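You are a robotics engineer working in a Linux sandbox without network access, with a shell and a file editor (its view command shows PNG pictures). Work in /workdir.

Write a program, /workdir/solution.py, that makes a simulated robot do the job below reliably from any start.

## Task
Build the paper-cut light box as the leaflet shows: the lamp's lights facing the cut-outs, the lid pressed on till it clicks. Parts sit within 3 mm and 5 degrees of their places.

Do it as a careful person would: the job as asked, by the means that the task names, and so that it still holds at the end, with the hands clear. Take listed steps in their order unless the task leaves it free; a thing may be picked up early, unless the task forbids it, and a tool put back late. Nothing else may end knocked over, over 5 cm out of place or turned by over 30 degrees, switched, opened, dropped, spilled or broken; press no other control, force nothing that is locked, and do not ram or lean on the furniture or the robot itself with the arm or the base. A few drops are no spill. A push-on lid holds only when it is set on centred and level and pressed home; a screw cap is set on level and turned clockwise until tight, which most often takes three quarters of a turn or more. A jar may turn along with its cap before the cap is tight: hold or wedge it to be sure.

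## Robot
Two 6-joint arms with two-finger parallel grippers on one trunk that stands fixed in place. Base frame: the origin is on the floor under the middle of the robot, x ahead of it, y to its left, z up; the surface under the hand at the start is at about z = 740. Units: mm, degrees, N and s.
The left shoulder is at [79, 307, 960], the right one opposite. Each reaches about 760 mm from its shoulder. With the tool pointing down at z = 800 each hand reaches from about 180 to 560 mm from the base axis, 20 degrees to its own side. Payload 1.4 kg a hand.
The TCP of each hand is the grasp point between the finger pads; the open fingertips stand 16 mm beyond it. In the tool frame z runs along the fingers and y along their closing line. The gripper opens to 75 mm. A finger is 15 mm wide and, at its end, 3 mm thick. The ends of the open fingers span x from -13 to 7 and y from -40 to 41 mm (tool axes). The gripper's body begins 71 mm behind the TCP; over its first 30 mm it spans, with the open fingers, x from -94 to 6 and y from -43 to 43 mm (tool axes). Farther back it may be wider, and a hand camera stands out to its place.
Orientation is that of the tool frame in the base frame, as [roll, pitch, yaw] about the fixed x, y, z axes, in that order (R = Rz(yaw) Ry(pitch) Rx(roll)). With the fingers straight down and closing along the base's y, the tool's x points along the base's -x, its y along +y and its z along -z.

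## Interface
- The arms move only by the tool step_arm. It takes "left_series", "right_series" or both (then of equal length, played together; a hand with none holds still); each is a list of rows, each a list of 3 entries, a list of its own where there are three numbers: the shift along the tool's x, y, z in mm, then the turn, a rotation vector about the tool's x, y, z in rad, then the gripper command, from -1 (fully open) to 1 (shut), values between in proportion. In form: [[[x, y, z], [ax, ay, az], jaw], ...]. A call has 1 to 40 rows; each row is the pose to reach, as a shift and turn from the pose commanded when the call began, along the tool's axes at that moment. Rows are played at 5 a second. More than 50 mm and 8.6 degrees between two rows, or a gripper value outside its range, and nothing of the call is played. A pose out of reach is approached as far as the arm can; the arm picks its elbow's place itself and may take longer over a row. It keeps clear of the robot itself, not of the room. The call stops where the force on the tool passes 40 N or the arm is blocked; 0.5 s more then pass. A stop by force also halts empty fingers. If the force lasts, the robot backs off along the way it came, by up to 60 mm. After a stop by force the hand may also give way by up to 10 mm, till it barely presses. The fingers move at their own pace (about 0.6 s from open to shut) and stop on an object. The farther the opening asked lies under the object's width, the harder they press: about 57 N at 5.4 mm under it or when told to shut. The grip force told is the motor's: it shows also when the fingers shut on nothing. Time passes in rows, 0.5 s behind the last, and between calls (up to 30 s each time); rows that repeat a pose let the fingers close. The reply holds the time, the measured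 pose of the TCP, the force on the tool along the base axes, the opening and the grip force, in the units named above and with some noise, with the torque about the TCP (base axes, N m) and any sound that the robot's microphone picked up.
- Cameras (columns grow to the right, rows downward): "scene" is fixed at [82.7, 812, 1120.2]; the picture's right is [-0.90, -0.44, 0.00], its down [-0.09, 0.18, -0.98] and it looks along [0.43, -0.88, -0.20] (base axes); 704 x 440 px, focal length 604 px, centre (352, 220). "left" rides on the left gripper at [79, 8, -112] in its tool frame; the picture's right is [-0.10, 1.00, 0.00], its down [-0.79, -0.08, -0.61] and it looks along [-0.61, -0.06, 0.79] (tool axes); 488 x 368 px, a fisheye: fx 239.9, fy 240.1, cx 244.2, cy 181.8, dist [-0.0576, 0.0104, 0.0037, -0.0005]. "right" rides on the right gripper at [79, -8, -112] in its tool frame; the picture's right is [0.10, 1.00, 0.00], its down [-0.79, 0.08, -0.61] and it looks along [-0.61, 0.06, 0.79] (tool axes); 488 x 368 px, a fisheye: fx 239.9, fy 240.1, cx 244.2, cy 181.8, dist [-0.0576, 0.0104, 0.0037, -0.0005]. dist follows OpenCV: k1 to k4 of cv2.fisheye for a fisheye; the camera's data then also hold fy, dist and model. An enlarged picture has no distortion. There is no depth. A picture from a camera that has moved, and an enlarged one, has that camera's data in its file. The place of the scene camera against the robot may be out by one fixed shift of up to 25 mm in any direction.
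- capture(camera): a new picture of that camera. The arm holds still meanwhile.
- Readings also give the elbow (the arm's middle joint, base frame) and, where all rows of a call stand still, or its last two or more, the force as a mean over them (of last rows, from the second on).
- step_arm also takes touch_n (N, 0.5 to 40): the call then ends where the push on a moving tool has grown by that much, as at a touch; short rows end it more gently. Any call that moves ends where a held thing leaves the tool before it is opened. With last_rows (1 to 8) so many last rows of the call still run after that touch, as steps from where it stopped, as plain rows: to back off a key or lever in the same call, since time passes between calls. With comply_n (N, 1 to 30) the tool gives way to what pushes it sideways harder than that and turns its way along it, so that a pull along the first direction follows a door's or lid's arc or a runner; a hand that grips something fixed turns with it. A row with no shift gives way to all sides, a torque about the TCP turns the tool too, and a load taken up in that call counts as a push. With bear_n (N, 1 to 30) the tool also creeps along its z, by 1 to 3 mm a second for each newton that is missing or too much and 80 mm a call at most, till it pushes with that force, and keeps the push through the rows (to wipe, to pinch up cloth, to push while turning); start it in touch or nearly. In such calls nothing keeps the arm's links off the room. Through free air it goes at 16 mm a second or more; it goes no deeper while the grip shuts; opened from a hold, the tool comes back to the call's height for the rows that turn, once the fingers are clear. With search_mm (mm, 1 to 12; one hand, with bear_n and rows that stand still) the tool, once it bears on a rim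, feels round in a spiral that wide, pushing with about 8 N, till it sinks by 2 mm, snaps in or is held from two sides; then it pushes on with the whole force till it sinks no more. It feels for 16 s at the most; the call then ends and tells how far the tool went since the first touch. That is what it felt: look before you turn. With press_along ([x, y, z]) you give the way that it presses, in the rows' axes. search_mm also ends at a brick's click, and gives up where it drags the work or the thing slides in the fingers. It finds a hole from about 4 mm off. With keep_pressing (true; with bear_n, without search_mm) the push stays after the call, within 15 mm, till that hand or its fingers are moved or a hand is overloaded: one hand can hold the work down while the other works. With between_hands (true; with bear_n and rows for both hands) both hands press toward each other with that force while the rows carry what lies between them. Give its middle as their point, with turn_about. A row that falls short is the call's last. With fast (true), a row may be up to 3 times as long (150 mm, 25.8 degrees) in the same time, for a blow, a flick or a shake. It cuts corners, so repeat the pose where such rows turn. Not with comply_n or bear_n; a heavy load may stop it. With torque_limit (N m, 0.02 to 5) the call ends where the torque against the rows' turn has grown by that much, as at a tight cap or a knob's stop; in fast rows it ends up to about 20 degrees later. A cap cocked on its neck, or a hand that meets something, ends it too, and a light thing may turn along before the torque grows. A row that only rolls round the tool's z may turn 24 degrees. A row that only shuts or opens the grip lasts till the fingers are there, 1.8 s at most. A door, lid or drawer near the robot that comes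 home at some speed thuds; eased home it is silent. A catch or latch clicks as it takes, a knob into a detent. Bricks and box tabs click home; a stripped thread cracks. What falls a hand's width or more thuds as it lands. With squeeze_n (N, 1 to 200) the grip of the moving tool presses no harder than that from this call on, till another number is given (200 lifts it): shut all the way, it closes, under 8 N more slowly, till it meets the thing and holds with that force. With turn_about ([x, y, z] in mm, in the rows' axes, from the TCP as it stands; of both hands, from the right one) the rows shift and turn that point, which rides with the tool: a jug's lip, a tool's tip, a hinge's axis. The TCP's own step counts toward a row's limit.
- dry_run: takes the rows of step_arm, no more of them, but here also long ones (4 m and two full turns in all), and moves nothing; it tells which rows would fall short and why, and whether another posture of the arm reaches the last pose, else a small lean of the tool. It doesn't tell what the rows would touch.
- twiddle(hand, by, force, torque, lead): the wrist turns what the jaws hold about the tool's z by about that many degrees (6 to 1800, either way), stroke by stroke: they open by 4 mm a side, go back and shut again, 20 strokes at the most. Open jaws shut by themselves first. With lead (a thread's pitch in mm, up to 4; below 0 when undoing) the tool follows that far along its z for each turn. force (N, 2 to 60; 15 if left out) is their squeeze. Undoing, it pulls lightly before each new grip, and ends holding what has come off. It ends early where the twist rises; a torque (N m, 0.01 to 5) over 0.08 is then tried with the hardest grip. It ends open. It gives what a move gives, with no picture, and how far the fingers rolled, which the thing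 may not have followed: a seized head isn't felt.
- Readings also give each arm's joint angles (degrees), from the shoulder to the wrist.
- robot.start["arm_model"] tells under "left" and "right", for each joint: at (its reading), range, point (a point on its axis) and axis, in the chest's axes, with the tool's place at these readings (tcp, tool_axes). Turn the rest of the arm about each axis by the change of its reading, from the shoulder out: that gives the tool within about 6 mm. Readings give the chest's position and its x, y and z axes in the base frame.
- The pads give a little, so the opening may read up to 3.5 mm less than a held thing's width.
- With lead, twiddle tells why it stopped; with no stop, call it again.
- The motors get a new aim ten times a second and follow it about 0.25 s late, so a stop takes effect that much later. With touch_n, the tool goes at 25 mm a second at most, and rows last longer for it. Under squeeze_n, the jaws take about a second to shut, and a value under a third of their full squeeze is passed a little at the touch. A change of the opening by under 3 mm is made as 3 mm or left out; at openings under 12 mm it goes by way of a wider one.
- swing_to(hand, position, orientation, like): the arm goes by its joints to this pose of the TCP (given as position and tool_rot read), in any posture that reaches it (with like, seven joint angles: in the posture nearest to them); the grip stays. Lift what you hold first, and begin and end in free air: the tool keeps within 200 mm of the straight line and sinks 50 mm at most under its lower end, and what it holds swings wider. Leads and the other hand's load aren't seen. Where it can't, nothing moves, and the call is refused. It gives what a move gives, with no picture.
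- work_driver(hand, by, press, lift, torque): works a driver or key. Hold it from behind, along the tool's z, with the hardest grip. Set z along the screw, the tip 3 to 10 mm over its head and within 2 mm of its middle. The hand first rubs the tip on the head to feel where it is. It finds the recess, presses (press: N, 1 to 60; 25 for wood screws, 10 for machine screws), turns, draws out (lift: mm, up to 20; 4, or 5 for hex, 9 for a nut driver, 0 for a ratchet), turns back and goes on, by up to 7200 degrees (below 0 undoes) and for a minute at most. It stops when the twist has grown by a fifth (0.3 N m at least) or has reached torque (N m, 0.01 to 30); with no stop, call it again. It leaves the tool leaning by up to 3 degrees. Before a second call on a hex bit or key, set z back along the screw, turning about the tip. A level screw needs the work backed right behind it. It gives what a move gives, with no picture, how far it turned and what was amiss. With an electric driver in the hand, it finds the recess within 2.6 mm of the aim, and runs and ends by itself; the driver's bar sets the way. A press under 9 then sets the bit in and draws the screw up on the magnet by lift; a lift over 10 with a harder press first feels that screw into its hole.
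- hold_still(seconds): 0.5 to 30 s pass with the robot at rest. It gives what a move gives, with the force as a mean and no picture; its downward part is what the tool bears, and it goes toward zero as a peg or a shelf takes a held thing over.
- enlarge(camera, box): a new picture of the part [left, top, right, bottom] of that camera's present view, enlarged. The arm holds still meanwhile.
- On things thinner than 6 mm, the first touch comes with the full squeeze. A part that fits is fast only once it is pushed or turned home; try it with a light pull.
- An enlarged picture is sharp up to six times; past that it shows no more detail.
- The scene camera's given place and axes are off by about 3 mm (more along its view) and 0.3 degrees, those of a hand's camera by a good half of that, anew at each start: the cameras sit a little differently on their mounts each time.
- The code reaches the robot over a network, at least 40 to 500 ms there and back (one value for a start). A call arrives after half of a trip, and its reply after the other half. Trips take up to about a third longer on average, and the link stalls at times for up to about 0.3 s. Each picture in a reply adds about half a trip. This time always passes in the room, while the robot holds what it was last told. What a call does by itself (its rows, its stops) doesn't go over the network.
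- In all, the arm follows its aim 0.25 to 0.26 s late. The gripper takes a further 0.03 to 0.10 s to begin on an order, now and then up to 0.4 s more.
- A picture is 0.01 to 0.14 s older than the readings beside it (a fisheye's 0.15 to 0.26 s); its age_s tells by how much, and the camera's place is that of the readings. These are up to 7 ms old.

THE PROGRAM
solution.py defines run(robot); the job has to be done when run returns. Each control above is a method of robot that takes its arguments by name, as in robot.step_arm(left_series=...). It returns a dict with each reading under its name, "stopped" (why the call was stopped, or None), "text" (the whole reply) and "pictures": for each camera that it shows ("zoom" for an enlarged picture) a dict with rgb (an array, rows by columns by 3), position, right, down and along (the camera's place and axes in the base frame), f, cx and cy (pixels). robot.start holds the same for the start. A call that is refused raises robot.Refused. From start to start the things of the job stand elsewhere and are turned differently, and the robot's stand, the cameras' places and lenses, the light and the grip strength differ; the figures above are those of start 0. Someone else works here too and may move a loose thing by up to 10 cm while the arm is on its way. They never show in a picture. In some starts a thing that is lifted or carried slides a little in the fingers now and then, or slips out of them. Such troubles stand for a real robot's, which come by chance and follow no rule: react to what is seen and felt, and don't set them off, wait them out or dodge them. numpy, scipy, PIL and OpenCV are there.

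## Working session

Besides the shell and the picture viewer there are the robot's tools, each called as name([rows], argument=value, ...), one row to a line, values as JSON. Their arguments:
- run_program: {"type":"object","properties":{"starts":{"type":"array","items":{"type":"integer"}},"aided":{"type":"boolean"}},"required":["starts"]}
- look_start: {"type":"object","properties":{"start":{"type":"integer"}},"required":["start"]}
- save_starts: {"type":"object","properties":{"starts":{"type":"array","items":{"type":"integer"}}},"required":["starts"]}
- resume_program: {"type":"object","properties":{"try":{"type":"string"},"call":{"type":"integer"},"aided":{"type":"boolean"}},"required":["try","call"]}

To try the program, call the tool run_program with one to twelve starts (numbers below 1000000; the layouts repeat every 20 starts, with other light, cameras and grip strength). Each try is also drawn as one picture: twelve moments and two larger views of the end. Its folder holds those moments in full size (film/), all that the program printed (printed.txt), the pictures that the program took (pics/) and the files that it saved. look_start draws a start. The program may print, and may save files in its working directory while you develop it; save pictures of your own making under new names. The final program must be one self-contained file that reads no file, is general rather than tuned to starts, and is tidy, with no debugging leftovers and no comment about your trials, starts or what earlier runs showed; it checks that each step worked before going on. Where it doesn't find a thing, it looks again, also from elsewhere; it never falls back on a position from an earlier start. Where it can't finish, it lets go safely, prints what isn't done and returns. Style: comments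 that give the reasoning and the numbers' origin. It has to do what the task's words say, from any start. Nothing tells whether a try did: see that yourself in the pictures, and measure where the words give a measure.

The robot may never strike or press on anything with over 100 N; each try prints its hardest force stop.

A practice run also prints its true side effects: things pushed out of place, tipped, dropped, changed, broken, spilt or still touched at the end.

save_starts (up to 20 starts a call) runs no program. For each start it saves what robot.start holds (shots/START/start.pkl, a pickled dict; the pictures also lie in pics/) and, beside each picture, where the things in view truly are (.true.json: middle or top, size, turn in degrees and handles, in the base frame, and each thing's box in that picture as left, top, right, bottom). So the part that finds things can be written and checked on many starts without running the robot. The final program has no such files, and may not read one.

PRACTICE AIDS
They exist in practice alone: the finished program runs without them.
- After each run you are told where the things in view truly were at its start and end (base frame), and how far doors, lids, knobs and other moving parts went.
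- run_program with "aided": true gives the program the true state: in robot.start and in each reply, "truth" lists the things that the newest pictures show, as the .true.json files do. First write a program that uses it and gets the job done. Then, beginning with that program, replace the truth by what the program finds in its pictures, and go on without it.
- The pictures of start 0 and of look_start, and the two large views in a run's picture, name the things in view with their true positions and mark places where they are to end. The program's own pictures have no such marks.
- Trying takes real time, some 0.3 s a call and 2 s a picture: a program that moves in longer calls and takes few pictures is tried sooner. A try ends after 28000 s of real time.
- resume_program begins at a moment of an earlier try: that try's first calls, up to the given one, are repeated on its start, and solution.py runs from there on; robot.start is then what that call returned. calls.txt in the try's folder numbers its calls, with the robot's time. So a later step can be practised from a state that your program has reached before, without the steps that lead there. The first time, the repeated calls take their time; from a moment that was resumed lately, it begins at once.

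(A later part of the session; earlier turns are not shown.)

```bash
cd /workdir && sed -n '/== lid/,$p' runs/018_start200/dev.txt | grep -v "^    settle.* in [0-5] " | cut -c1-210 | head -75
```

```text
== lid t=2039 c330 right th -6.5 cam top tcp [ 1.1 -0.9 35.8]
   [62 c333] r brd 0.81 frm 0.87 [59.9 -0.9  0.1] anc [673] part 0.80/149 at [-86.4 -43.5   0.    0.    0.  -37.3] th -5.7 cam top tcp [ 2.2  2.1 70.6] n [43.2  7.1] w 60.2
   [63 c335] r brd 0.90 frm 0.85 [59.8 -0.9  0. ] anc [503] part 0.81/148 at [-86.3 -43.5   0.    0.    0.  -37.3] th -6.2 cam top tcp [ 0.7 -0.6 51.1] n [43.4  7.4] w 60.2
   [64 c338] r brd 0.92 frm 0.80 [59.7 -0.9  0. ] anc [396] part 0.84/148 at [-86.4 -43.3   0.    0.    0.  -37.4] th -6.2 cam top tcp [ 0.5 -0.5 34.8] n [43.4  8.4] w 60.2
  grip right 0 -> 23.0 c339
   [65 c349] lr brd 0.83 frm 0.80 [60.5 -0.4  0. ] anc [534, 298] part 0.78/516 seat [ -5.3  -1.5 130.6  -0.3   0.7  -0.2] th -6.0 cam top tcp [ 0.5 -0.8 33.9] n [43.5  8. ] w 23.0 ERR [-0.1 -0.3  0.5]
   [66 c355] lr brd 0.82 frm 0.81 [61.6 -1.2 -0. ] anc [370, 211] part 0.81/519 seat [ -1.8   3.7 120.9   0.5  -0.5   0.1] th -6.2 cam top tcp [ 0.5 -0.6 34. ] n [43.5  8.3] w 23.0 ERR [-1.9  1.6  0.9]
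   [67 c362] lr brd 0.82 frm 0.79 [61.5 -1.5 -0. ] anc [466, 205] part 0.80/515 seat [  1.5   0.4 121.8   1.   -0.5  -0.1] th -6.3 cam top tcp [ 0.8 -0.5 34.1] n [43.5  8.2] w 23.0 ERR [-2.7  1.9  1.8] BIG
  FAIL dip
  dip [  3.7   0.5 116.4   0.6   0.   -0.3] c366
   [68 c373] lr brd 0.82 frm 0.74 [60.5 -1.1  0.1] anc [669, 198] part 0.82/509 seat [  4.1   0.6 134.5   0.   -0.6  -0.5] th -5.8 cam top tcp [ 0.8 -0.4 34.1] n [43.9  7.6] w 23.0 ERR [-1.1  0.5  1.5]
   [69 c378] lr brd 0.81 frm 0.76 [60.6 -1.   0.1] anc [465, 203] part 0.87/487 seat [  1.    1.5 121.9   0.6  -0.7   0.1] th -5.7 cam top tcp [ 0.8 -0.5 34.2] n [43.9  7.5] w 23.0 ERR [-1.3  1.2  0.9]
  FAIL dip
  dip [  1.8   2.4 116.7  -0.1  -0.1   0.2] c382
   [70 c388] lr brd 0.82 frm 0.75 [61.1 -0.3  0.3] anc [679, 201] part 0.80/487 seat [  1.9   0.6 133.6  -0.3  -0.2  -0.1] th -5.4 cam top tcp [ 0.8 -0.7 34.1] n [44.   7.2] w 23.0 ERR [-0.2  0.6  1.6]
   [71 c394] lr brd 0.83 frm 0.76 [61.  -0.   0.2] anc [510, 214] part 0.78/486 seat [  0.5   1.3 120.9   0.3  -0.5   0.1] th -5.5 cam top tcp [ 0.8 -0.6 34.1] n [44.   7.2] w 23.0 ERR [-0.6  0.2  0.9]
  FAIL dip
  dip [  0.5   0.7 116.1  -0.2   0.3   0.1] c398
   [72 c404] lr brd 0.80 frm 0.74 [60.8 -0.5  0.2] anc [740, 205] part 0.79/514 seat [  0.    1.4 134.5  -0.6   0.   -0.1] th -5.2 cam top tcp [ 0.8 -0.7 34.1] n [44.2  7. ] w 23.0 ERR [-1.   1.5  1.5]
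   [73 c409] lr brd 0.81 frm 0.74 [60.7 -0.5  0.2] anc [551, 210] part 0.79/516 seat [  1.3   0.7 121.2   0.5  -0.8  -0.2] th -5.3 cam top tcp [ 0.8 -0.6 34. ] n [44.2  7. ] w 23.0 ERR [-1.   0.5  1.2]
  FAIL dip
  dip [  1.3  -0.1 116.3  -0.   -0.4  -0.2] c413
Trying again, because the lid does not go into its place.
   [74 c420] r brd 0.89 frm 0.85 [60.6 -0.5  0.1] anc [448] part 0.91/143 at [-82.3 -41.8  27.1   0.1  -0.  -37.6] th -4.9 cam top tcp [ 0.5 -0.8 33.7] n [44.4  6.7] w 23.0
   [75 c423] r brd 0.91 frm 0.84 [60.6 -0.5  0.1] anc [391] part 0.93/144 at [-86.  -43.6  21.3  -0.   -0.  -37.5] th -4.8 cam top tcp [ 0.5 -0.8 33.7] n [44.4  6.6] w 23.0
   [76 c424] r brd 0.91 frm 0.84 [60.5 -0.5  0.1] anc [390] part 0.93/144 at [-86.  -43.5  21.3  -0.1  -0.1 -37.5] th -4.8 cam top tcp [ 0.6 -0.9 33.7] n [44.4  6.6] w 23.0
  grip right 60 -> 59.8 c426
   [77 c431] lr brd 0.11 frm 0.69 [60.5 -0.5  0. ] anc [0, 86]
== lid t=2415 c435 right th -9.8 cam top tcp [ 0.7 -0.6 35.9]
   [78 c437] r brd 0.67 frm 0.55 [60.4 -0.5 -0. ] anc [581] part 0.83/148 at [-86.7 -42.5   0.    0.    0.  -37.4] th -9.4 cam top tcp [ 8.7  5.4 74.9] n [42.2 11.1] w 59.8
   [79 c440] r brd 0.91 frm 0.85 [60.3 -0.5 -0. ] anc [479] part 0.77/147 at [-85.8 -43.    0.    0.    0.  -37.3] th -10.6 cam top tcp [ 2.   0.6 50.8] n [42.7 10.1] w 59.8
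   [80 c445] r brd 0.93 frm 0.83 [60.2 -0.5 -0.1] anc [394] part 0.77/149 at [-85.8 -42.8   0.    0.    0.  -37.4] th -9.7 cam top tcp [ 0.8 -0.8 36.5] n [42.9 11. ] w 59.8
  grip right 0 -> 23.0 c446
   [81 c456] lr brd 0.77 frm 0.60 [60.2  4.1  0.4] anc [582, 208] part 0.84/464 seat [  0.   -3.3 131.6  -0.7   1.   -0.7] th -9.2 cam top tcp [ 1.2 -1.1 35.5] n [43.1 11. ] w 23.0 ERR [-0.6 -4.1  1.6] BIG
   [82 c465] lr brd 0.77 frm 0.61 [60.3  5.4  0. ] anc [401, 215] part 0.80/463 seat [ -0.2   0.7 119.6   0.4  -1.2   0.3] th -9.4 cam top tcp [ 1.7 -0.3 34.8] n [43.4 10.1] w 23.0 ERR [-0.4 -5.4  1.6] BIG
   [83 c473] lr brd 0.79 frm 0.60 [60.2  5.9  0.2] anc [451, 207] part 0.78/458 seat [  1.1   0.7 121.8   0.8  -1.1  -0.2] th -9.4 cam top tcp [ 1.4 -0.5 35.1] n [43.3 10.6] w 23.0 ERR [-0.1 -5.6  1.8] BIG
  FAIL dip
  dip [  0.1   0.4 116.7   0.4  -0.7  -0.1] c477
   [84 c483] lr brd 0.84 frm 0.58 [60.9  7.2  0.1] anc [552, 207] part 0.84/501 seat [  0.7  -3.6 132.4   0.2   0.3  -0.3] th -9.1 cam top tcp [ 1.2 -1.1 35.5] n [43.3 11.1] w 23.0 ERR [-0.1 -8.7  1.4] BIG
   [85 c491] lr brd 0.84 frm 0.56 [60.6  9.5 -0.6] anc [379, 216] part 0.83/471 seat [  1.1  -1.9 118.9   0.6  -0.8   0.5] th -9.1 cam top tcp [ 1.2 -1.2 35.7] n [43.3 11.1] w 23.0 ERR [  0.1 -10.1   0.9] BIG
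    settle 3.1->1.0 in 6 
   [86 c501] lr brd 0.84 frm 0.54 [60.6  9.9 -0.5] anc [374, 212] part 0.82/464 seat [  0.5  -0.1 120.4   0.4  -1.6  -0. ] th -9.2 cam top tcp [ 1.2 -1.1 35.7] n [43.4 11.1] w 23.0 ERR [  0.3 -10.2   0.4] BIG
  FAIL dip
  dip [  0.9  -1.1 114.9  -0.2  -1.2   0. ] c505
   [87 c511] lr brd 0.81 frm 0.58 [60.8  7.9 -0.1] anc [747, 198] part 0.78/414 seat [  0.9   1.7 135.    1.1   0.1  -0.8] th -10.4 cam top tcp [ 1.  -0.7 35.6] n [43.3 12.4] w 23.0 ERR [ 0.2 -8.7  1. ] BIG
   [88 c517] lr brd 0.80 frm 0.58 [61.   5.7 -0.3] anc [515, 213] part 0.75/519 seat [  1.    1.5 122.    0.6  -1.1   0.2] th -10.6 cam top tcp [ 1.2  0.5 34.8] n [43.4 11.9] w 23.0 ERR [-1.1 -6.8  2. ] BIG
  FAIL dip
  dip [  1.5  -0.3 116.8   0.2  -0.7   0. ] c521
   [89 c527] lr brd 0.81 frm 0.51 [60.9  7.8 -0.1] anc [641, 213] part 0.84/493 seat [  1.7  -2.  134.2  -0.    0.1  -0.1] th -10.1 cam top tcp [ 1.  -1.  35.5] n [43.4 12.3] w 23.0 ERR [ 0.9 -9.1  1.2] BIG
   [90 c532] lr brd 0.81 frm 0.56 [61.1  7.1 -0.2] anc [438, 221] part 0.79/442 seat [  1.   -0.5 120.5   0.5  -1.5   0.1] th -10.4 cam top tcp [ 1.5  0.7 34.5] n [43.7 11.3] w 23.0 ERR [-0.3 -8.8  1.5] BIG
    settle 1.4->1.0 in 6 
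   [91 c542] lr brd 0.80 frm 0.53 [61.1  7.3 -0.5] anc [439, 215] part 0.74/441 seat [  1.9   0.3 122.1   0.8  -2.    0.2] th -10.5 cam top tcp [ 1.6  1.3 34.1] n [43.8 11. ] w 23.0 ERR [ 0.6 -9.   1. ] BIG
   [92 c551] lr brd 0.80 frm 0.52 [61.   7.1 -0.4] anc [423, 216] part 0.72/446 seat [  1.4   0.9 120.8   0.6  -2.1  -0.2] th -10.6 cam top tcp [ 1.9  2.  33.6] n [44.  10.4] w 23.0 ERR [ 0.1 -9.3  1.7] BIG
  FAIL dip
  dip [  2.4  -0.8 117.1   0.3  -1.9  -0.4] c555
Trying again, because the lid does not go into its place.
   [93 c562] r brd 0.65 frm 0.83 [61.1  7.1 -0.4] anc [452] part 0.90/143 at [-79.4 -30.5  28.1  -0.4   1.4 -37.9] th -9.2 cam top tcp [ 1.3 -1.9 35.1] n [43.7 11.5] w 23.0
   [94 c566] r brd 0.69 frm 0.86 [61.1  7.1 -0.4] anc [387] part 0.92/142 at [-85.6 -42.4  22.2  -0.2   0.4 -37.5] th -9.4 cam top tcp [ 1.1 -1.6 35.1] n [43.6 11.9] w 23.0
   [95 c567] r brd 0.71 frm 0.86 [61.1  7.1 -0.4] anc [391] part 0.92/142 at [-85.6 -42.4  22.2  -0.1   0.4 -37.5] th -9.4 cam top tcp [ 1.1 -1.6 35.2] n [43.6 11.9] w 23.0
  grip right 60 -> 59.8 c569
   [96 c574] lr brd 0.13 frm 0.70 [61.4  7.1 -0.2] anc [0, 96]
== lid t=2813 c578 right th 7.6 cam low tcp [-3.4 -2.  34.6]
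   [97 c580] r brd 0.49 frm 0.71 [61.4  7.  -0.1] anc [374] part 0.80/157 at [-86.5 -45.7   0.    0.    0.  -37.7] th 7.3 cam low tcp [ 3.4 -2.6 71.6] n [-47.8  12.1] w 59.8
   [98 c582] r brd 0.53 frm 0.67 [61.4  6.9 -0.1] anc [345] part 0.85/154 at [-86.2 -46.2   0.    0.    0.  -37.5] th 7.3 cam low tcp [-2.8 -2.4 50.1] n [-47.9  12.6] w 59.8
   [99 c584] r brd 0.53 frm 0.66 [61.4  6.8 -0.1] anc [321] part 0.83/151 at [-86.2 -46.1   0.    0.   -0.  -37.5] th 7.4 cam low tcp [-3.9 -1.5 35. ] n [-48.   12.6] w 59.8
  grip right 0 -> 23.0 c585
   [100 c593] lr brd 0.78 frm 0.80 [60.3  0.6 -0.1] anc [635, 570] part 0.82/529 seat [  5.3  -7.7 131.4   0.1   0.6   0.1] th 7.6 cam low tcp [-3.3 -2.2 34.8] n [-48.   12.3] w 23.0 ERR [0.3 0.2 1.4]
    settle 4.2->1.2 in 8 [[0.0, -1.1, 0.6, -0.7, -0.0, 0.0], [0.5, 1.2, 0.6, 0.8, 0.6, 0.6]]
   [101 c606] lr brd 0.82 frm 0.79 [60.3 -0.7 -0. ] anc [445, 514] part 0.83/535 seat [  2.5   0.3 120.7   0.4  -1.4  -0.2] th 7.7 cam low tcp [-3.4 -2.3 34.7] n [-48.   12.1] w 23.0 ERR [0.1 0.1 0.7]
    settle 2.3->2.3 in 8 [[0.1, -0.9, 0.2, -0.5, -0.0, 0.0], [0.5, 1.3, 0.8, 0.7, 0.6, 0.6]]
   [102 c618] lr brd 0.82 frm 0.79 [60.4 -0.9 -0.1] anc [439, 447] part 0.83/537 seat [ -0.3   0.6 122.1   0.8  -1.2   0.2] th 7.6 cam low tcp [-3.3 -2.3 34.8] n [-48.   12.1] w 23.0 ERR [ 0.3 -0.7  1.1]
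    settle 2.1->1.0 in 7 
   [103 c629] lr brd 0.82 frm 0.78 [60.6 -0.3 -0.2] anc [448, 465] part 0.82/536 seat [  1.    0.3 118.6   0.2  -1.3  -0.1] th 7.9 cam low tcp [-3.3 -2.5 34.7] n [-47.9  12.1] w 23.0 ERR [0.5 0.2 0.6]
   [104 c638] lr brd 0.82 frm 0.77 [60.5 -0.  -0.1] anc [451, 463] part 0.81/536 seat [  1.    0.6 119.9   0.2  -1.5  -0.3] th 8.0 cam low tcp [-3.3 -2.5 34.6] n [-47.8  12.2] w 23.0 ERR [ 0.5 -0.5 -0.2]
  dip [ -0.   -0.7 111.6  -0.3  -0.6  -0.3] c639
```

```bash
cd /workdir && sed -n '/== lid/,$p' runs/018_start215/dev.txt | grep -v "^    settle.* in [0-5] " | cut -c1-210 | head -48
```

```text
== lid t=2089 c320 right th -9.8 cam top tcp [ 0.7 -0.6 35.9]
   [63 c326] r brd 0.75 frm 0.87 [60.4 -1.1 -0.1] anc [324] part 0.77/150 at [-109.5   24.     0.     0.     0.   -12.7] th -8.1 cam top tcp [-1.3  4.3 74.8] n [42.5 11.3] w 60.4
   [64 c331] r brd 0.66 frm 0.90 [60.2 -1.1 -0.1] anc [313] part 0.89/147 at [-109.7   23.9    0.     0.     0.   -12.8] th -9.2 cam top tcp [-0.4  0.5 49.7] n [42.3 10.9] w 60.4
   [65 c333] r brd 0.67 frm 0.90 [60.1 -1.2 -0.2] anc [302] part 0.88/149 at [-109.8   23.9    0.     0.    -0.   -12.8] th -9.8 cam top tcp [ 0.3 -1.4 35.6] n [42.5 11.1] w 60.4
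  grip right 0 -> 23.1 c334
   [66 c342] lr brd 0.86 frm 0.78 [60.5 -1.  -0.1] anc [541, 286] part 0.80/511 seat [ -5.3   1.4 130.3   0.2   0.5  -0.3] th -9.6 cam top tcp [ 0.2 -2.8 35.2] n [42.8 10.5] w 23.1 ERR [-0.1  0.3  1.3]
   [67 c348] lr brd 0.87 frm 0.80 [60.8 -1.2 -0.1] anc [443, 222] part 0.84/489 seat [ -0.9   1.7 119.8   0.4  -0.5  -0.1] th -9.6 cam top tcp [-0.  -2.7 35.2] n [42.8 10.8] w 23.1 ERR [-1.1  1.6  0.8]
   [68 c354] lr brd 0.86 frm 0.80 [60.9 -1.3 -0.1] anc [442, 222] part 0.82/485 seat [  1.4   0.2 121.1  -0.1  -1.2  -0.1] th -9.6 cam top tcp [ 0.  -2.7 35.2] n [42.8 10.8] w 23.1 ERR [-1.   2.3  1.1] BIG
  FAIL dip
  dip [  1.6  -0.7 116.4  -0.4  -0.8  -0.2] c358
   [69 c364] lr brd 0.85 frm 0.73 [60.4 -1.  -0.1] anc [511, 214] part 0.80/506 seat [  1.2  -1.  132.6  -0.5  -0.7  -0.2] th -9.6 cam top tcp [ 0.  -2.7 35.2] n [42.9 10.8] w 23.1 ERR [-0.1  1.2  1.6]
   [70 c370] lr brd 0.85 frm 0.79 [60.8 -1.2 -0.1] anc [421, 220] part 0.81/501 seat [  1.    1.2 120.9   0.2  -0.7  -0. ] th -9.6 cam top tcp [ 0.1 -2.7 35.2] n [42.9 10.7] w 23.1 ERR [-0.2  2.2  0.9]
  FAIL dip
  dip [  0.7   0.3 115.8  -0.2  -0.2  -0.1] c374
   [71 c380] lr brd 0.87 frm 0.78 [60.8 -1.  -0.1] anc [533, 214] part 0.82/507 seat [ -0.8  -0.5 132.9  -0.4   0.2  -0.1] th -9.5 cam top tcp [ 0.  -2.7 35.2] n [43.  10.8] w 23.1 ERR [-0.7  1.6  0.9]
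   [72 c386] lr brd 0.86 frm 0.80 [61.3 -1.  -0.3] anc [425, 221] part 0.80/508 seat [  0.   -0.1 122.1  -0.2  -0.9   0. ] th -9.3 cam top tcp [ 0.  -2.8 35.1] n [43.  10.8] w 23.1 ERR [-1.2  2.   2.1]
   [73 c391] lr brd 0.85 frm 0.81 [61.6 -1.1 -0.3] anc [422, 212] part 0.78/509 seat [  0.9   1.6 121.6   0.5  -0.8   0. ] th -9.4 cam top tcp [ 0.1 -2.8 35.2] n [43.  10.7] w 23.1 ERR [-1.3  2.4  1.6] BIG
  FAIL dip
  dip [ -0.    0.8 116.4   0.1  -0.3   0. ] c395
   [74 c401] lr brd 0.83 frm 0.72 [61.3 -0.9 -0.1] anc [674, 207] part 0.79/517 seat [ -0.6  -0.9 134.2  -0.1  -0.1  -0.4] th -9.3 cam top tcp [ 0.1 -2.7 35.2] n [43.1 10.6] w 23.1 ERR [-1.6  1.2  1.2]
   [75 c406] lr brd 0.82 frm 0.72 [61.3 -0.8 -0.1] anc [433, 216] part 0.83/516 seat [  0.9   0.8 118.9   0.4  -0.4  -0. ] th -9.2 cam top tcp [ 0.1 -2.7 35.1] n [43.2 10.5] w 23.1 ERR [-1.2  1.7  0.9]
  FAIL dip
  dip [ -0.   -0.2 115.1  -0.    0.1  -0. ] c410
Trying again, because the lid does not go into its place.
   [76 c416] r brd 0.74 frm 0.92 [61.3 -0.8 -0.1] anc [204] part 0.94/142 at [-109.6   24.8   33.2   -0.6   -0.1  -12.6] th -8.2 cam top tcp [-0.  -3.5 34.7] n [43.5 10.2] w 23.1
   [77 c418] r brd 0.74 frm 0.92 [61.3 -0.8 -0.1] anc [194] part 0.93/143 at [-109.9   24.8   21.4   -0.3   -0.6  -13.3] th -8.1 cam top tcp [ 0.  -3.6 34.6] n [43.5 10.1] w 23.1
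   [78 c420] r brd 0.76 frm 0.92 [61.2 -0.9 -0.1] anc [195] part 0.93/143 at [-109.7   25.    21.5   -0.3   -0.7  -13.1] th -8.1 cam top tcp [ 0.  -3.5 34.6] n [43.5 10.1] w 23.1
  grip right 60 -> 60.1 c422
   [79 c427] lr brd 0.91 frm 0.61 [61.2 -0.8  0.1] anc [38, 59]
== lid t=2455 c427 right th -6.5 cam top tcp [ 1.1 -0.9 35.8]
   [80 c430] r brd 0.75 frm 0.89 [61.  -0.8  0.1] anc [336] part 0.76/150 at [-110.1   24.3    0.     0.     0.   -12.6] th -6.8 cam top tcp [ 1.7 -3.2 71.9] n [43.2  8.2] w 60.1
   [81 c432] r brd 0.67 frm 0.88 [60.8 -0.8  0.1] anc [321] part 0.89/147 at [-110.1   25.     0.     0.     0.   -12.7] th -6.4 cam top tcp [ 1.6 -1.3 51.8] n [43.2  8.4] w 60.1
   [82 c434] r brd 0.70 frm 0.89 [60.7 -0.8  0.1] anc [300] part 0.87/149 at [-110.3   25.     0.     0.     0.   -12.8] th -6.3 cam top tcp [-0.2 -0.3 35.8] n [43.3  7.7] w 60.1
  grip right 0 -> 23.1 c435
   [83 c443] lr brd 0.83 frm 0.77 [60.8 -0.9 -0.2] anc [480, 385] part 0.77/517 seat [ -4.3   1.  129.4  -0.3   0.1   0.4] th -6.1 cam top tcp [-0.6 -2.1 35.1] n [43.5  6.7] w 23.1 ERR [-0.2  1.   0.4]
    settle 1.2->1.1 in 8 [[-0.0, -0.6, -0.2, -0.3, 0.5, 0.1], [0.5, 1.5, 0.9, 0.8, 0.7, 0.7]]
   [84 c456] lr brd 0.82 frm 0.73 [61.2 -1.  -0.1] anc [414, 206] part 0.80/514 seat [ -0.6   1.3 123.2   0.3  -0.5  -0. ] th -6.3 cam top tcp [-0.8 -2.  35.1] n [43.5  7.1] w 23.1 ERR [-0.8  1.2  1.2]
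   [85 c463] lr brd 0.80 frm 0.71 [61.2 -0.8 -0.1] anc [404, 202] part 0.81/512 seat [  0.4   1.  121.7   0.7  -0.3   0.1] th -6.3 cam top tcp [-0.9 -1.9 35.1] n [43.5  7.2] w 23.1 ERR [-1.7  1.8  1.7]
  FAIL dip
  dip [ -0.9  -0.  115.6   0.1   0.2   0. ] c467
   [86 c473] lr brd 0.83 frm 0.78 [60.4 -0.5 -0. ] anc [622, 204] part 0.79/511 seat [ -0.7  -1.3 134.1  -0.3  -0.2  -0.1] th -5.9 cam top tcp [ 0.2 -1.9 35.4] n [43.8  6.4] w 23.1 ERR [-0.8  0.8  1.1]
   [87 c480] lr brd 0.82 frm 0.82 [61.1 -0.2 -0.2] anc [533, 204] part 0.83/499 seat [  1.    1.3 121.1   0.3  -0.7  -0.1] th -5.8 cam top tcp [-0.8 -2.1 35. ] n [43.8  6.7] w 23.1 ERR [-1.2  1.3  1.1]
  dip [ -0.6  -0.1 112.8  -0.3   0.2  -0.1] c482
   [88 c484] lr brd 0.80 frm 0.84 [61.9 -1.2 -0.1] anc [223, 131] part 0.84/237 seat [ -0.1   0.1 112.9  -0.2   0.8  -0.2] th -5.5 cam top tcp [-1.5 -2.3 34.6] n [43.8  6.9] w 23.1 ERR [0.2 1.2 0.9]
  press 3 [-1.82, -1.26, 2.3] [ 0.   0.1  0.1 -0.1 -0.3 -0. ]
  press 6 [2.91, 2.73, 8.99] [ 0.   0.2  0.3 -0.3 -0.4 -0. ]
  press 9 [-1.62, -1.07, 9.07] [ 0.1  0.3  0.3 -0.3 -0.5 -0. ]
  press 12 [-1.2, -0.67, 11.75] [ 0.   0.3  0.3 -0.3 -0.6 -0. ]
```

```bash
cd /workdir && python -c "
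import cv2,numpy as np
ims=[cv2.imread(f'runs/018_start200/fits/{n:03d}.jpg') for n in (67,82,86)]
cv2.imwrite('/tmp/v.png',np.vstack(ims))"
```

```text
(no output)
```

View /tmp/v.png

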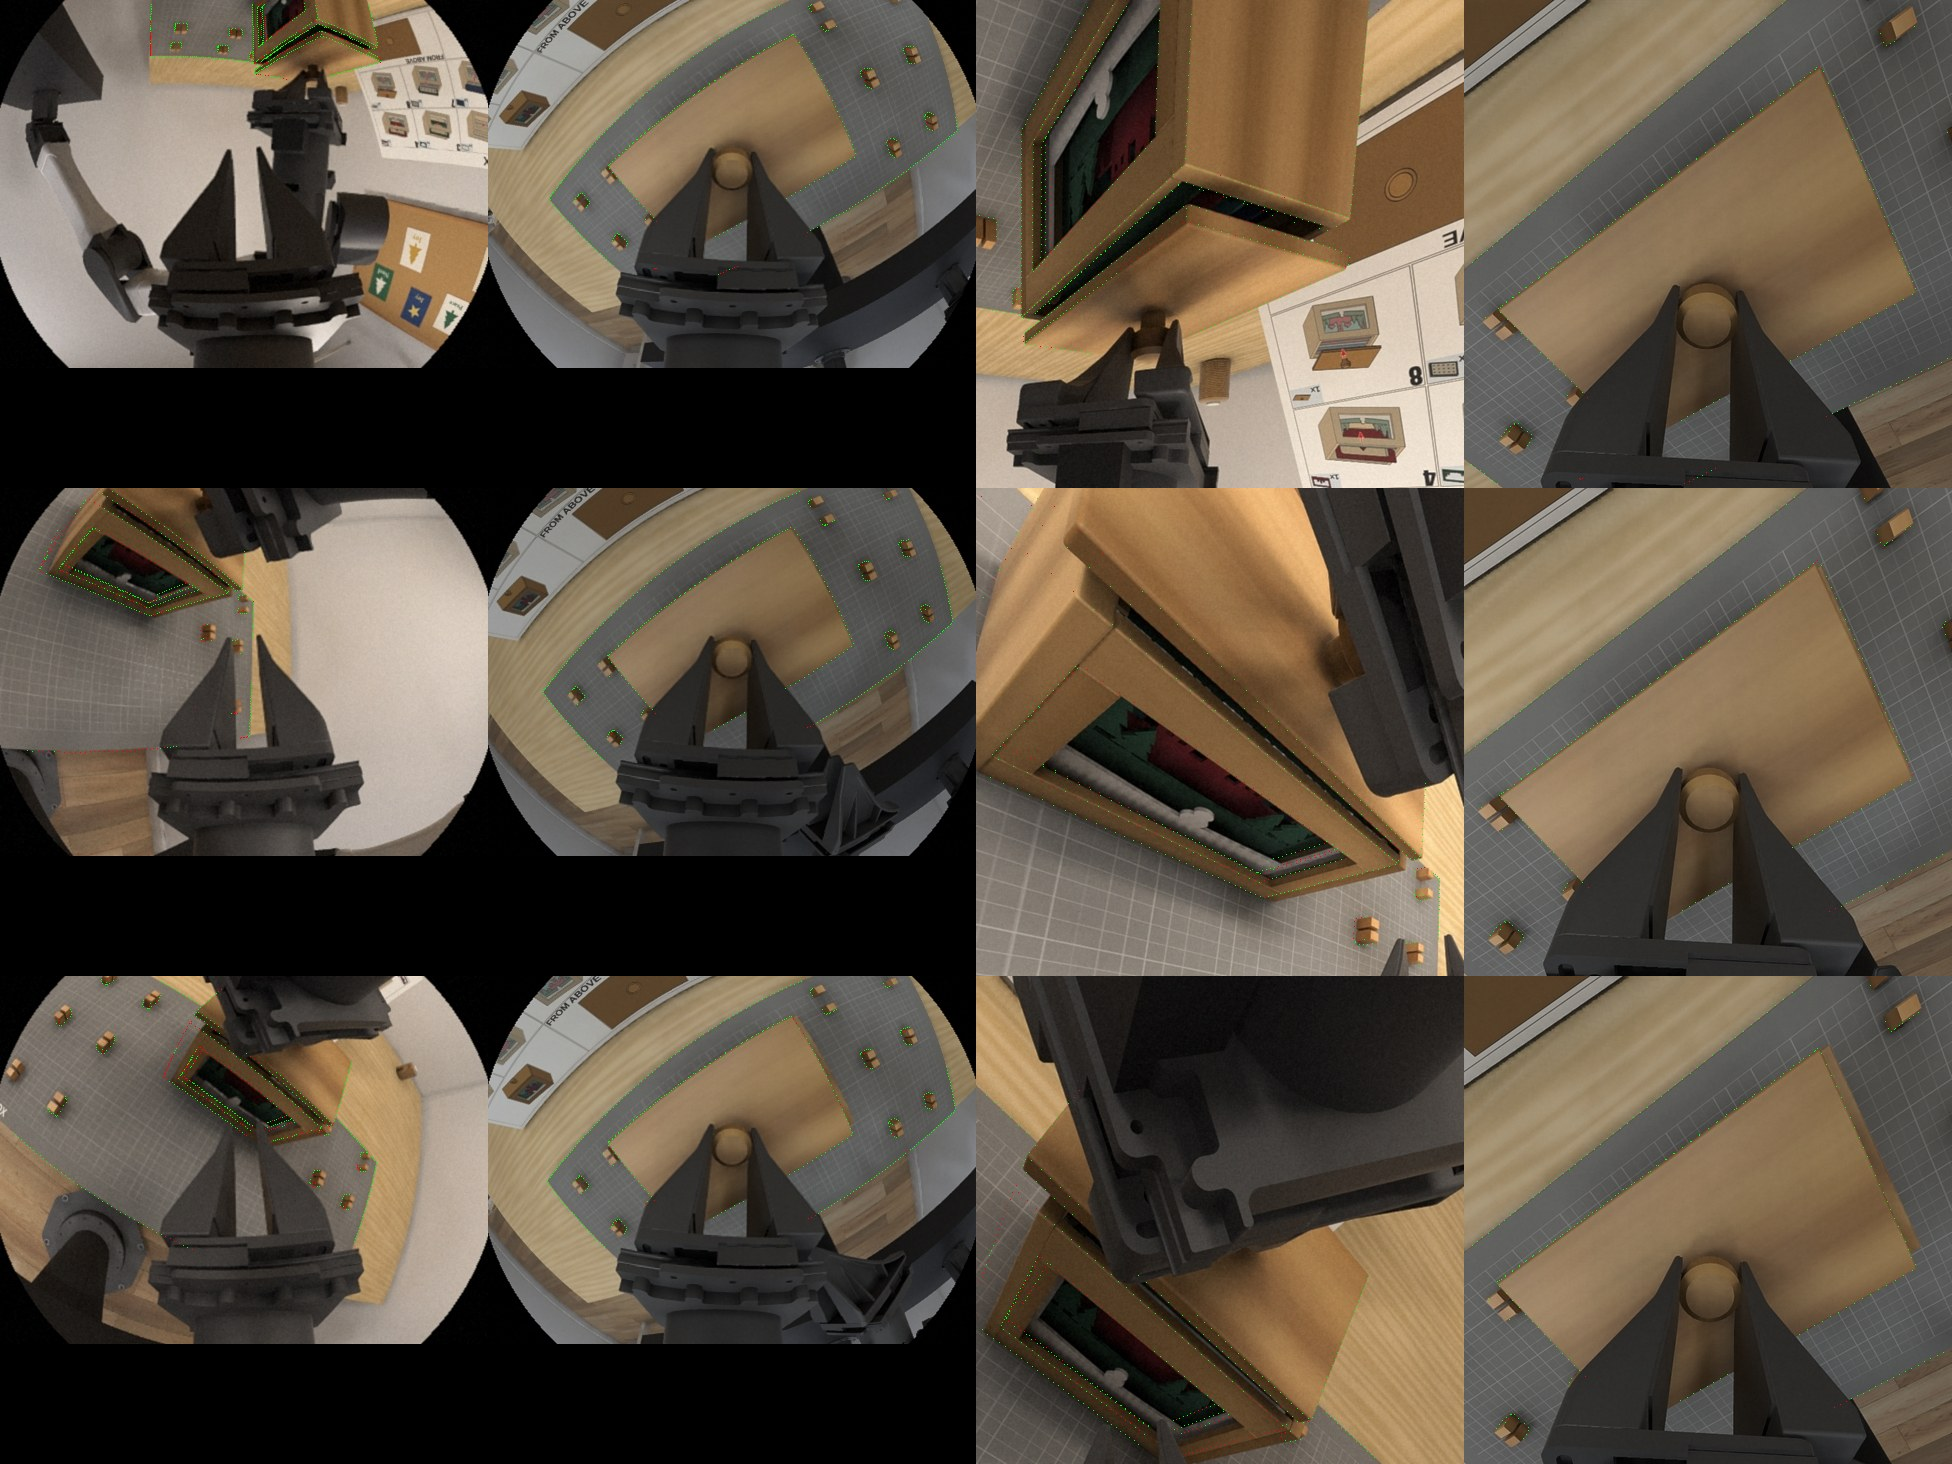

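```bash
cd /workdir && grep BIG runs/018_start20[1-8]/dev.txt runs/018_start210/dev.txt runs/018_start217/dev.txt | cut -c15-240; grep -B3 -A3 "FAIL\|Trying" runs/018_start20[1-8]/dev.txt runs/018_start210/dev.txt runs/018_start217/dev.txt | grep -v "settle.*in [0-5]"| cut -c15-230
```

```text
202/dev.txt:   [49 c250] lr brd 0.88 frm 0.84 [59.9  2.  -0.2] anc [919, 243] part 0.77/649 seat [ -1.8  -1.1 117.4  -0.   -0.2   0. ] th 67.9 cam low tcp [ 0.6  6.3 93.8] n [-0.7  0. ] w 14.3 ERR [ 0.2 -0.3  2.4] BIG
202/dev.txt:   [50 c255] lr brd 0.88 frm 0.84 [59.8  2.  -0.2] anc [931, 225] part 0.78/655 seat [ -0.6   0.8 119.5   0.5  -0.2  -0.3] th 67.8 cam low tcp [ 0.6  6.3 93.7] n [-0.6  0.1] w 14.3 ERR [ 0.5 -0.8  2.5] BIG
203/dev.txt:   [41 c217] lr brd 0.74 frm 0.74 [60.7  1.  -0.1] anc [404, 523] part 0.61/184 seat [-0.1 -0.6 41.2 -0.6  0.1  0.5] th -39.4 cam low tcp [ -1.3 -40.   96.4] n [0.3 0.1] w 1.3 ERR [-0.1 -0.1  2.2] BIG
203/dev.txt:   [59 c317] lr brd 0.85 frm 0.87 [60.5  0.7  0.2] anc [934, 131] part 0.78/668 seat [ -1.5  -0.2 119.3  -0.2   0.6   0.1] th 74.1 cam low tcp [ 1.1  5.6 93.8] n [-0.5 -0.2] w 14.1 ERR [-0.8  0.3  2.3] BIG
203/dev.txt:   [64 c359] lr brd 0.84 frm 0.78 [60.7  1.2  0.1] anc [540, 120] part 0.75/205 seat [-2.8  3.  78.   0.8  0.7  0.3] th 74.2 cam low tcp [ 1.9  4.7 93.2] n [-0.2  0.9] w 14.1 ERR [-2.9  3.6  3. ] BIG
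205/dev.txt:   [34 c170] lr brd 0.71 frm 0.70 [60.3  1.7 -0.4] anc [199, 374] part 0.60/178 seat [ 0.4 -1.  82.   1.2 -1.2  0.3] th -69.1 cam low tcp [ 1.9 -3.4 95. ] n [-0.6 -0.3] w 1.1 ERR [-0.7 -3.1  2. ] BIG
205/dev.txt:   [36 c179] lr brd 0.70 frm 0.71 [60.   1.3 -0.3] anc [415, 895] part 0.66/211 seat [ 0.2  0.5 11.  -0.1  0.2 -0.1] ERR [0.4 0.6 3. ] BIG
205/dev.txt:   [54 c283] lr brd 0.71 frm 0.69 [61.6  1.   1. ] anc [272, 155] part 0.50/238 seat [ 1.5 -4.2 77.5  0.5 -0.8 -0. ] th 51.6 cam low tcp [ 1.1 13.8 94.2] n [-0.3  0.5] w 14.3 ERR [ 1.2 -3.3  1.5] BIG
206/dev.txt:   [56 c298] lr brd 0.86 frm 0.86 [57.8 -0.2 -1.1] anc [801, 52] part 0.77/810 seat [-11.9   1.7 126.9  -0.3   3.5  -0. ] th 67.9 cam low tcp [ -2.   23.7 107.5] n [-1.2 -1.8] w 13.6 ERR [ 2.5 -0.4  0.8] BIG
206/dev.txt:   [57 c309] lr brd 0.85 frm 0.86 [57.5 -0.4 -1. ] anc [798, 57] part 0.77/792 seat [  0.3  -0.8 119.9   0.5  -0.3   0.1] th 67.9 cam low tcp [ -1.8  23.6 107.8] n [-1.2 -1.7] w 13.6 ERR [ 2.3 -0.6 -0.1] BIG
206/dev.txt:   [58 c315] lr brd 0.86 frm 0.85 [57.3 -0.5 -1. ] anc [810, 53] part 0.77/795 seat [ -1.7   1.5 120.1   0.6  -0.2   0.4] th 67.8 cam low tcp [ -1.8  23.6 107.8] n [-1.1 -1.6] w 13.6 ERR [ 2.4 -0.5  0.1] BIG
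206/dev.txt:   [60 c331] lr brd 0.85 frm 0.86 [57.3 -0.7 -1. ] anc [822, 58] part 0.77/794 seat [  0.6  -0.4 121.    0.3  -0.6  -0.1] th 67.6 cam low tcp [ -1.5  23.6 107.8] n [-1.1 -1.4] w 13.6 ERR [ 2.4 -0.1  0. ] BIG
206/dev.txt:   [70 c391] lr brd 0.78 frm 0.87 [57.1 -1.8 -0.4] anc [285, 103] part 0.83/254 seat [ -0.4   0.1 113.4   0.    0.3  -0.1] th 0.2 cam low tcp [-5.6  0.3 33. ] n [-52.1  23.9] w 22.9 ERR [-0.3 -0.9  2.4] BIG
208/dev.txt:   [5 c29] lr brd 0.82 frm 0.85 [60.  -0.8  0.1] anc [833, 581] part 0.67/487 seat [ -4.5  -3.  128.4  -0.7   0.7   0.6] th 60.0 cam low tcp [-0.9 -2.1 95.9] n [-0.1  0.1] w 1.1 ERR [ 0.2 -2.3  0.4] BIG
208/dev.txt:   [9 c50] lr brd 0.76 frm 0.82 [60.1 -0.6  0. ] anc [1074, 634] part 0.79/252 seat [-0.1  0.3  8.6 -0.1  0.1 -0.3] ERR [-0.1 -2.3  0.6] BIG
210/dev.txt:   [41 c196] lr brd 0.77 frm 0.63 [60.3  1.  -0.2] anc [141, 370] part 0.67/57 seat [-0.6 -1.  40.3  0.5  0.5  0.3] th -60.7 cam low tcp [-1.7 -4.9 93.8] n [ 0.2 -0.3] w 1.0 ERR [-0.1 -2.5  0.3] BIG
202/dev.txt-   [59 c304] lr brd 0.80 frm 0.75 [60.3  0.8 -0.2] anc [488, 453] part 0.78/544 seat [  1.9   0.1 121.7  -0.1  -0.6   0.1] th -7.3 cam low tcp [-3.7  3.8 33.3] n [-47.9  12.3] w 23.2 ERR [0.7 0.1 0.7]
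202/dev.txt-   [60 c311] lr brd 0.81 frm 0.76 [60.4  0.7 -0.2] anc [488, 447] part 0.78/544 seat [  1.7  -1.2 122.1  -0.4  -0.5   0.1] th -7.4 cam low tcp [-3.7  3.8 33.2] n [-47.9  12.3] w 23.2 ERR [0.4 0.9 0.1]
202/dev.txt:  FAIL dip
202/dev.txt-  dip [  0.4   0.2 114.8   0.    0.4   0.1] c315
202/dev.txt-   [61 c321] lr brd 0.82 frm 0.76 [60.2  0.6 -0.3] anc [477, 595] part 0.74/519 seat [  0.7  -0.7 133.    0.1   0.2   0.2] th -7.5 cam low tcp [-3.6  3.8 33.2] n [-47.8  12.3] w 23.2 ERR [-0.3  0.3  1. ]
202/dev.txt-    settle 2.1->0.7 in 8 

203/dev.txt-  grip right 0 -> 14.3 c271
203/dev.txt-   STOPPED 272 stopped in row 11 (right hand): the held thing left the tool; the commanded pose is now the measured one
203/dev.txt:Trying again, because the lamp slipped out of the fingers.
203/dev.txt-  grip right 60 -> 60.2 c273
203/dev.txt-   [54 c280] lr brd 0.00 frm 0.88 [60.6  0.4  0.1] anc [17, 15]
203/dev.txt-== lamp t=1892 c284 right th 72.0 cam low tcp [ 0.   4.8 93.9]

203/dev.txt-   [71 c393] lr brd 0.81 frm 0.73 [60.4 -1.5 -0.2] anc [144, 440] part 0.77/501 seat [  0.8  -0.7 120.2   0.2  -0.8   0.2] th -19.3 cam low tcp [-2.2  3.8 35.7] n [-18.9   6.3] w 23.0 ERR [0.5 0.3 0.2]
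203/dev.txt-  dip [ -0.5  -0.7 113.2   0.6  -0.    0.2] c395
203/dev.txt-   [72 c397] lr brd 0.77 frm 0.73 [60.3 -1.1 -0.4] anc [72, 147] part 0.86/241 seat [ -0.2  -0.1 114.4   0.5   0.6   0.4] th -19.2 cam low tcp [-2.6  3.8 35.3] n [-18.6   7. ] w 23.0 ERR [1.  0.7 1.4]
203/dev.txt:  FAIL press_lid
203/dev.txt-   [73 c403] lr brd 0.81 frm 0.71 [60.2 -0.3 -0.1] anc [159, 610] part 0.76/513 seat [ -0.2  -0.4 132.    0.6   0.1   0.2] th -19.2 cam low tcp [-2.3  3.8 35.7] n [-18.8   6.3] w 23.0 ERR [-0.1  0.4  0. ]
203/dev.txt-   [74 c410] lr brd 0.79 frm 0.74 [60.1 -0.5 -0.1] anc [148, 448] part 0.77/515 seat [ -0.1  -1.5 120.9  -0.5  -0.6  -0.1] th -18.9 cam low tcp [-2.2  3.8 35.7] n [-18.9   6.2] w 23.0 ERR [0.7 0.7 0.9]

205/dev.txt-   [35 c173] lr brd 0.66 frm 0.66 [60.1  2.2 -0.7] anc [34, 375] part 0.58/82 seat [-0.4  0.2 38.4  0.3  1.2  0.8] th -69.0 cam low tcp [ 0.9 -4.7 97.7] n [ 0.1 -0.6] w 1.1 ERR [ 0.7 -0.1 -1.6]
205/dev.txt-  grip left 15 -> 15.1 c174
205/dev.txt-   [36 c179] lr brd 0.70 frm 0.71 [60.   1.3 -0.3] anc [415, 895] part 0.66/211 seat [ 0.2  0.5 11.  -0.1  0.2 -0.1] ERR [0.4 0.6 3. ] BIG
205/dev.txt:Trying again, because the mountain is not seen in its place.
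205/dev.txt-    search frame 0.00
205/dev.txt-   [37 c184] lr brd 0.00 frm 0.00 [60.   1.3 -0.3] anc [0, 1]
205/dev.txt-   [38 c194] lr brd 0.70 frm 0.73 [60.3  0.4 -0.1] anc [1066, 1161] part 0.52/284 seat [ 0.3  1.1  9.5  0.1  0.5 -0.1] ERR [0.8 1.1 1.5]

208/dev.txt-   [59 c309] lr brd 0.83 frm 0.81 [60.4  1.3  0.2] anc [446, 441] part 0.84/575 seat [ -4.7   4.5 118.9   0.1   0.7  -5.2] th -11.0 cam low tcp [-4.6  1.6 41.5] n [-44.8  15.6] w 22.6 ERR [ 0.2 -0.9  0.9]
208/dev.txt-   [60 c316] lr brd 0.82 frm 0.78 [60.4  0.8  0.3] anc [502, 477] part 0.85/572 seat [  1.   -0.7 120.7  -0.6  -0.7  -0.2] th -11.0 cam low tcp [-4.5  1.6 41.4] n [-44.9  15.6] w 22.6 ERR [-0.3 -0.4  0.7]
208/dev.txt:  FAIL dip
208/dev.txt-  dip [  1.    0.4 115.2  -0.2  -0.1  -0.1] c320
208/dev.txt-   [61 c326] lr brd 0.86 frm 0.81 [60.3  0.   0.3] anc [550, 608] part 0.82/569 seat [  2.3  -1.4 136.4  -0.5  -0.7  -0.1] th -11.0 cam low tcp [-4.6  1.5 41.6] n [-44.9  15.6] w 22.6 ERR [ 0.2 -0.2  0.4]

210/dev.txt-    mat lid True [-86.5  86.7   0.    0.   -0.   -0.1]
210/dev.txt-   [53 c259] r brd 0.73 frm 0.54 [60.5 -0.6  0.1] anc [425] part 0.80/97 at [-86.6  86.4   0.    0.   -0.   -0. ] th 5.6 cam low tcp [  6.5 -92.   71.2] n [-9.7  0.8] w 60.1
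210/dev.txt-   TEXT 260 right hand out of reach, approached as far as the arm can: row 1 (row 1: the arm would meet the other arm; short by 9.0 mm and 1.0 degrees)
210/dev.txt:  FAIL close_in
210/dev.txt-== lid t=1725 c260 right th 4.3 cam low tcp [-1.5 -2.6 35.3]
210/dev.txt-   [54 c263] r brd 0.60 frm 0.66 [60.5 -0.6  0.1] anc [370] part 0.90/138 at [-86.7  87.1   0.    0.   -0.    0.2] th 4.1 cam low tcp [-0.3 -1.5 54.3] n [-28.3   2.6] w 60.1

217/dev.txt-   [67 c354] lr brd 0.84 frm 0.79 [60.8  0.7 -0.1] anc [229, 380] part 0.83/481 seat [  0.1  -1.1 119.8   0.   -0.9   0.2] th 9.1 cam top tcp [ 0.3  2.6 35.6] n [44.5 11.8] w 23.2 ERR [-1.2 -1.1  0.8]
217/dev.txt-    settle 1.5->1.0 in 6 
217/dev.txt-   [68 c364] lr brd 0.83 frm 0.83 [60.8  0.9 -0. ] anc [222, 408] part 0.82/482 seat [  1.9   0.5 123.   -0.5  -0.8   0. ] th 9.0 cam top tcp [ 0.3  2.6 35.6] n [44.5 11.8] w 23.2 ERR [-0.3 -1.4  1. ]
217/dev.txt:  FAIL dip
217/dev.txt-  dip [  1.3   1.  115.8   0.1  -0.3   0. ] c368
217/dev.txt-   [69 c374] lr brd 0.84 frm 0.76 [60.8  0.9 -0. ] anc [217, 603] part 0.80/498 seat [  0.2   0.2 133.7   0.4  -0.4   0.1] th 8.9 cam top tcp [ 0.3  2.7 35.6] n [44.6 11.9] w 23.2 ERR [-0.9 -2.   1.7]
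```

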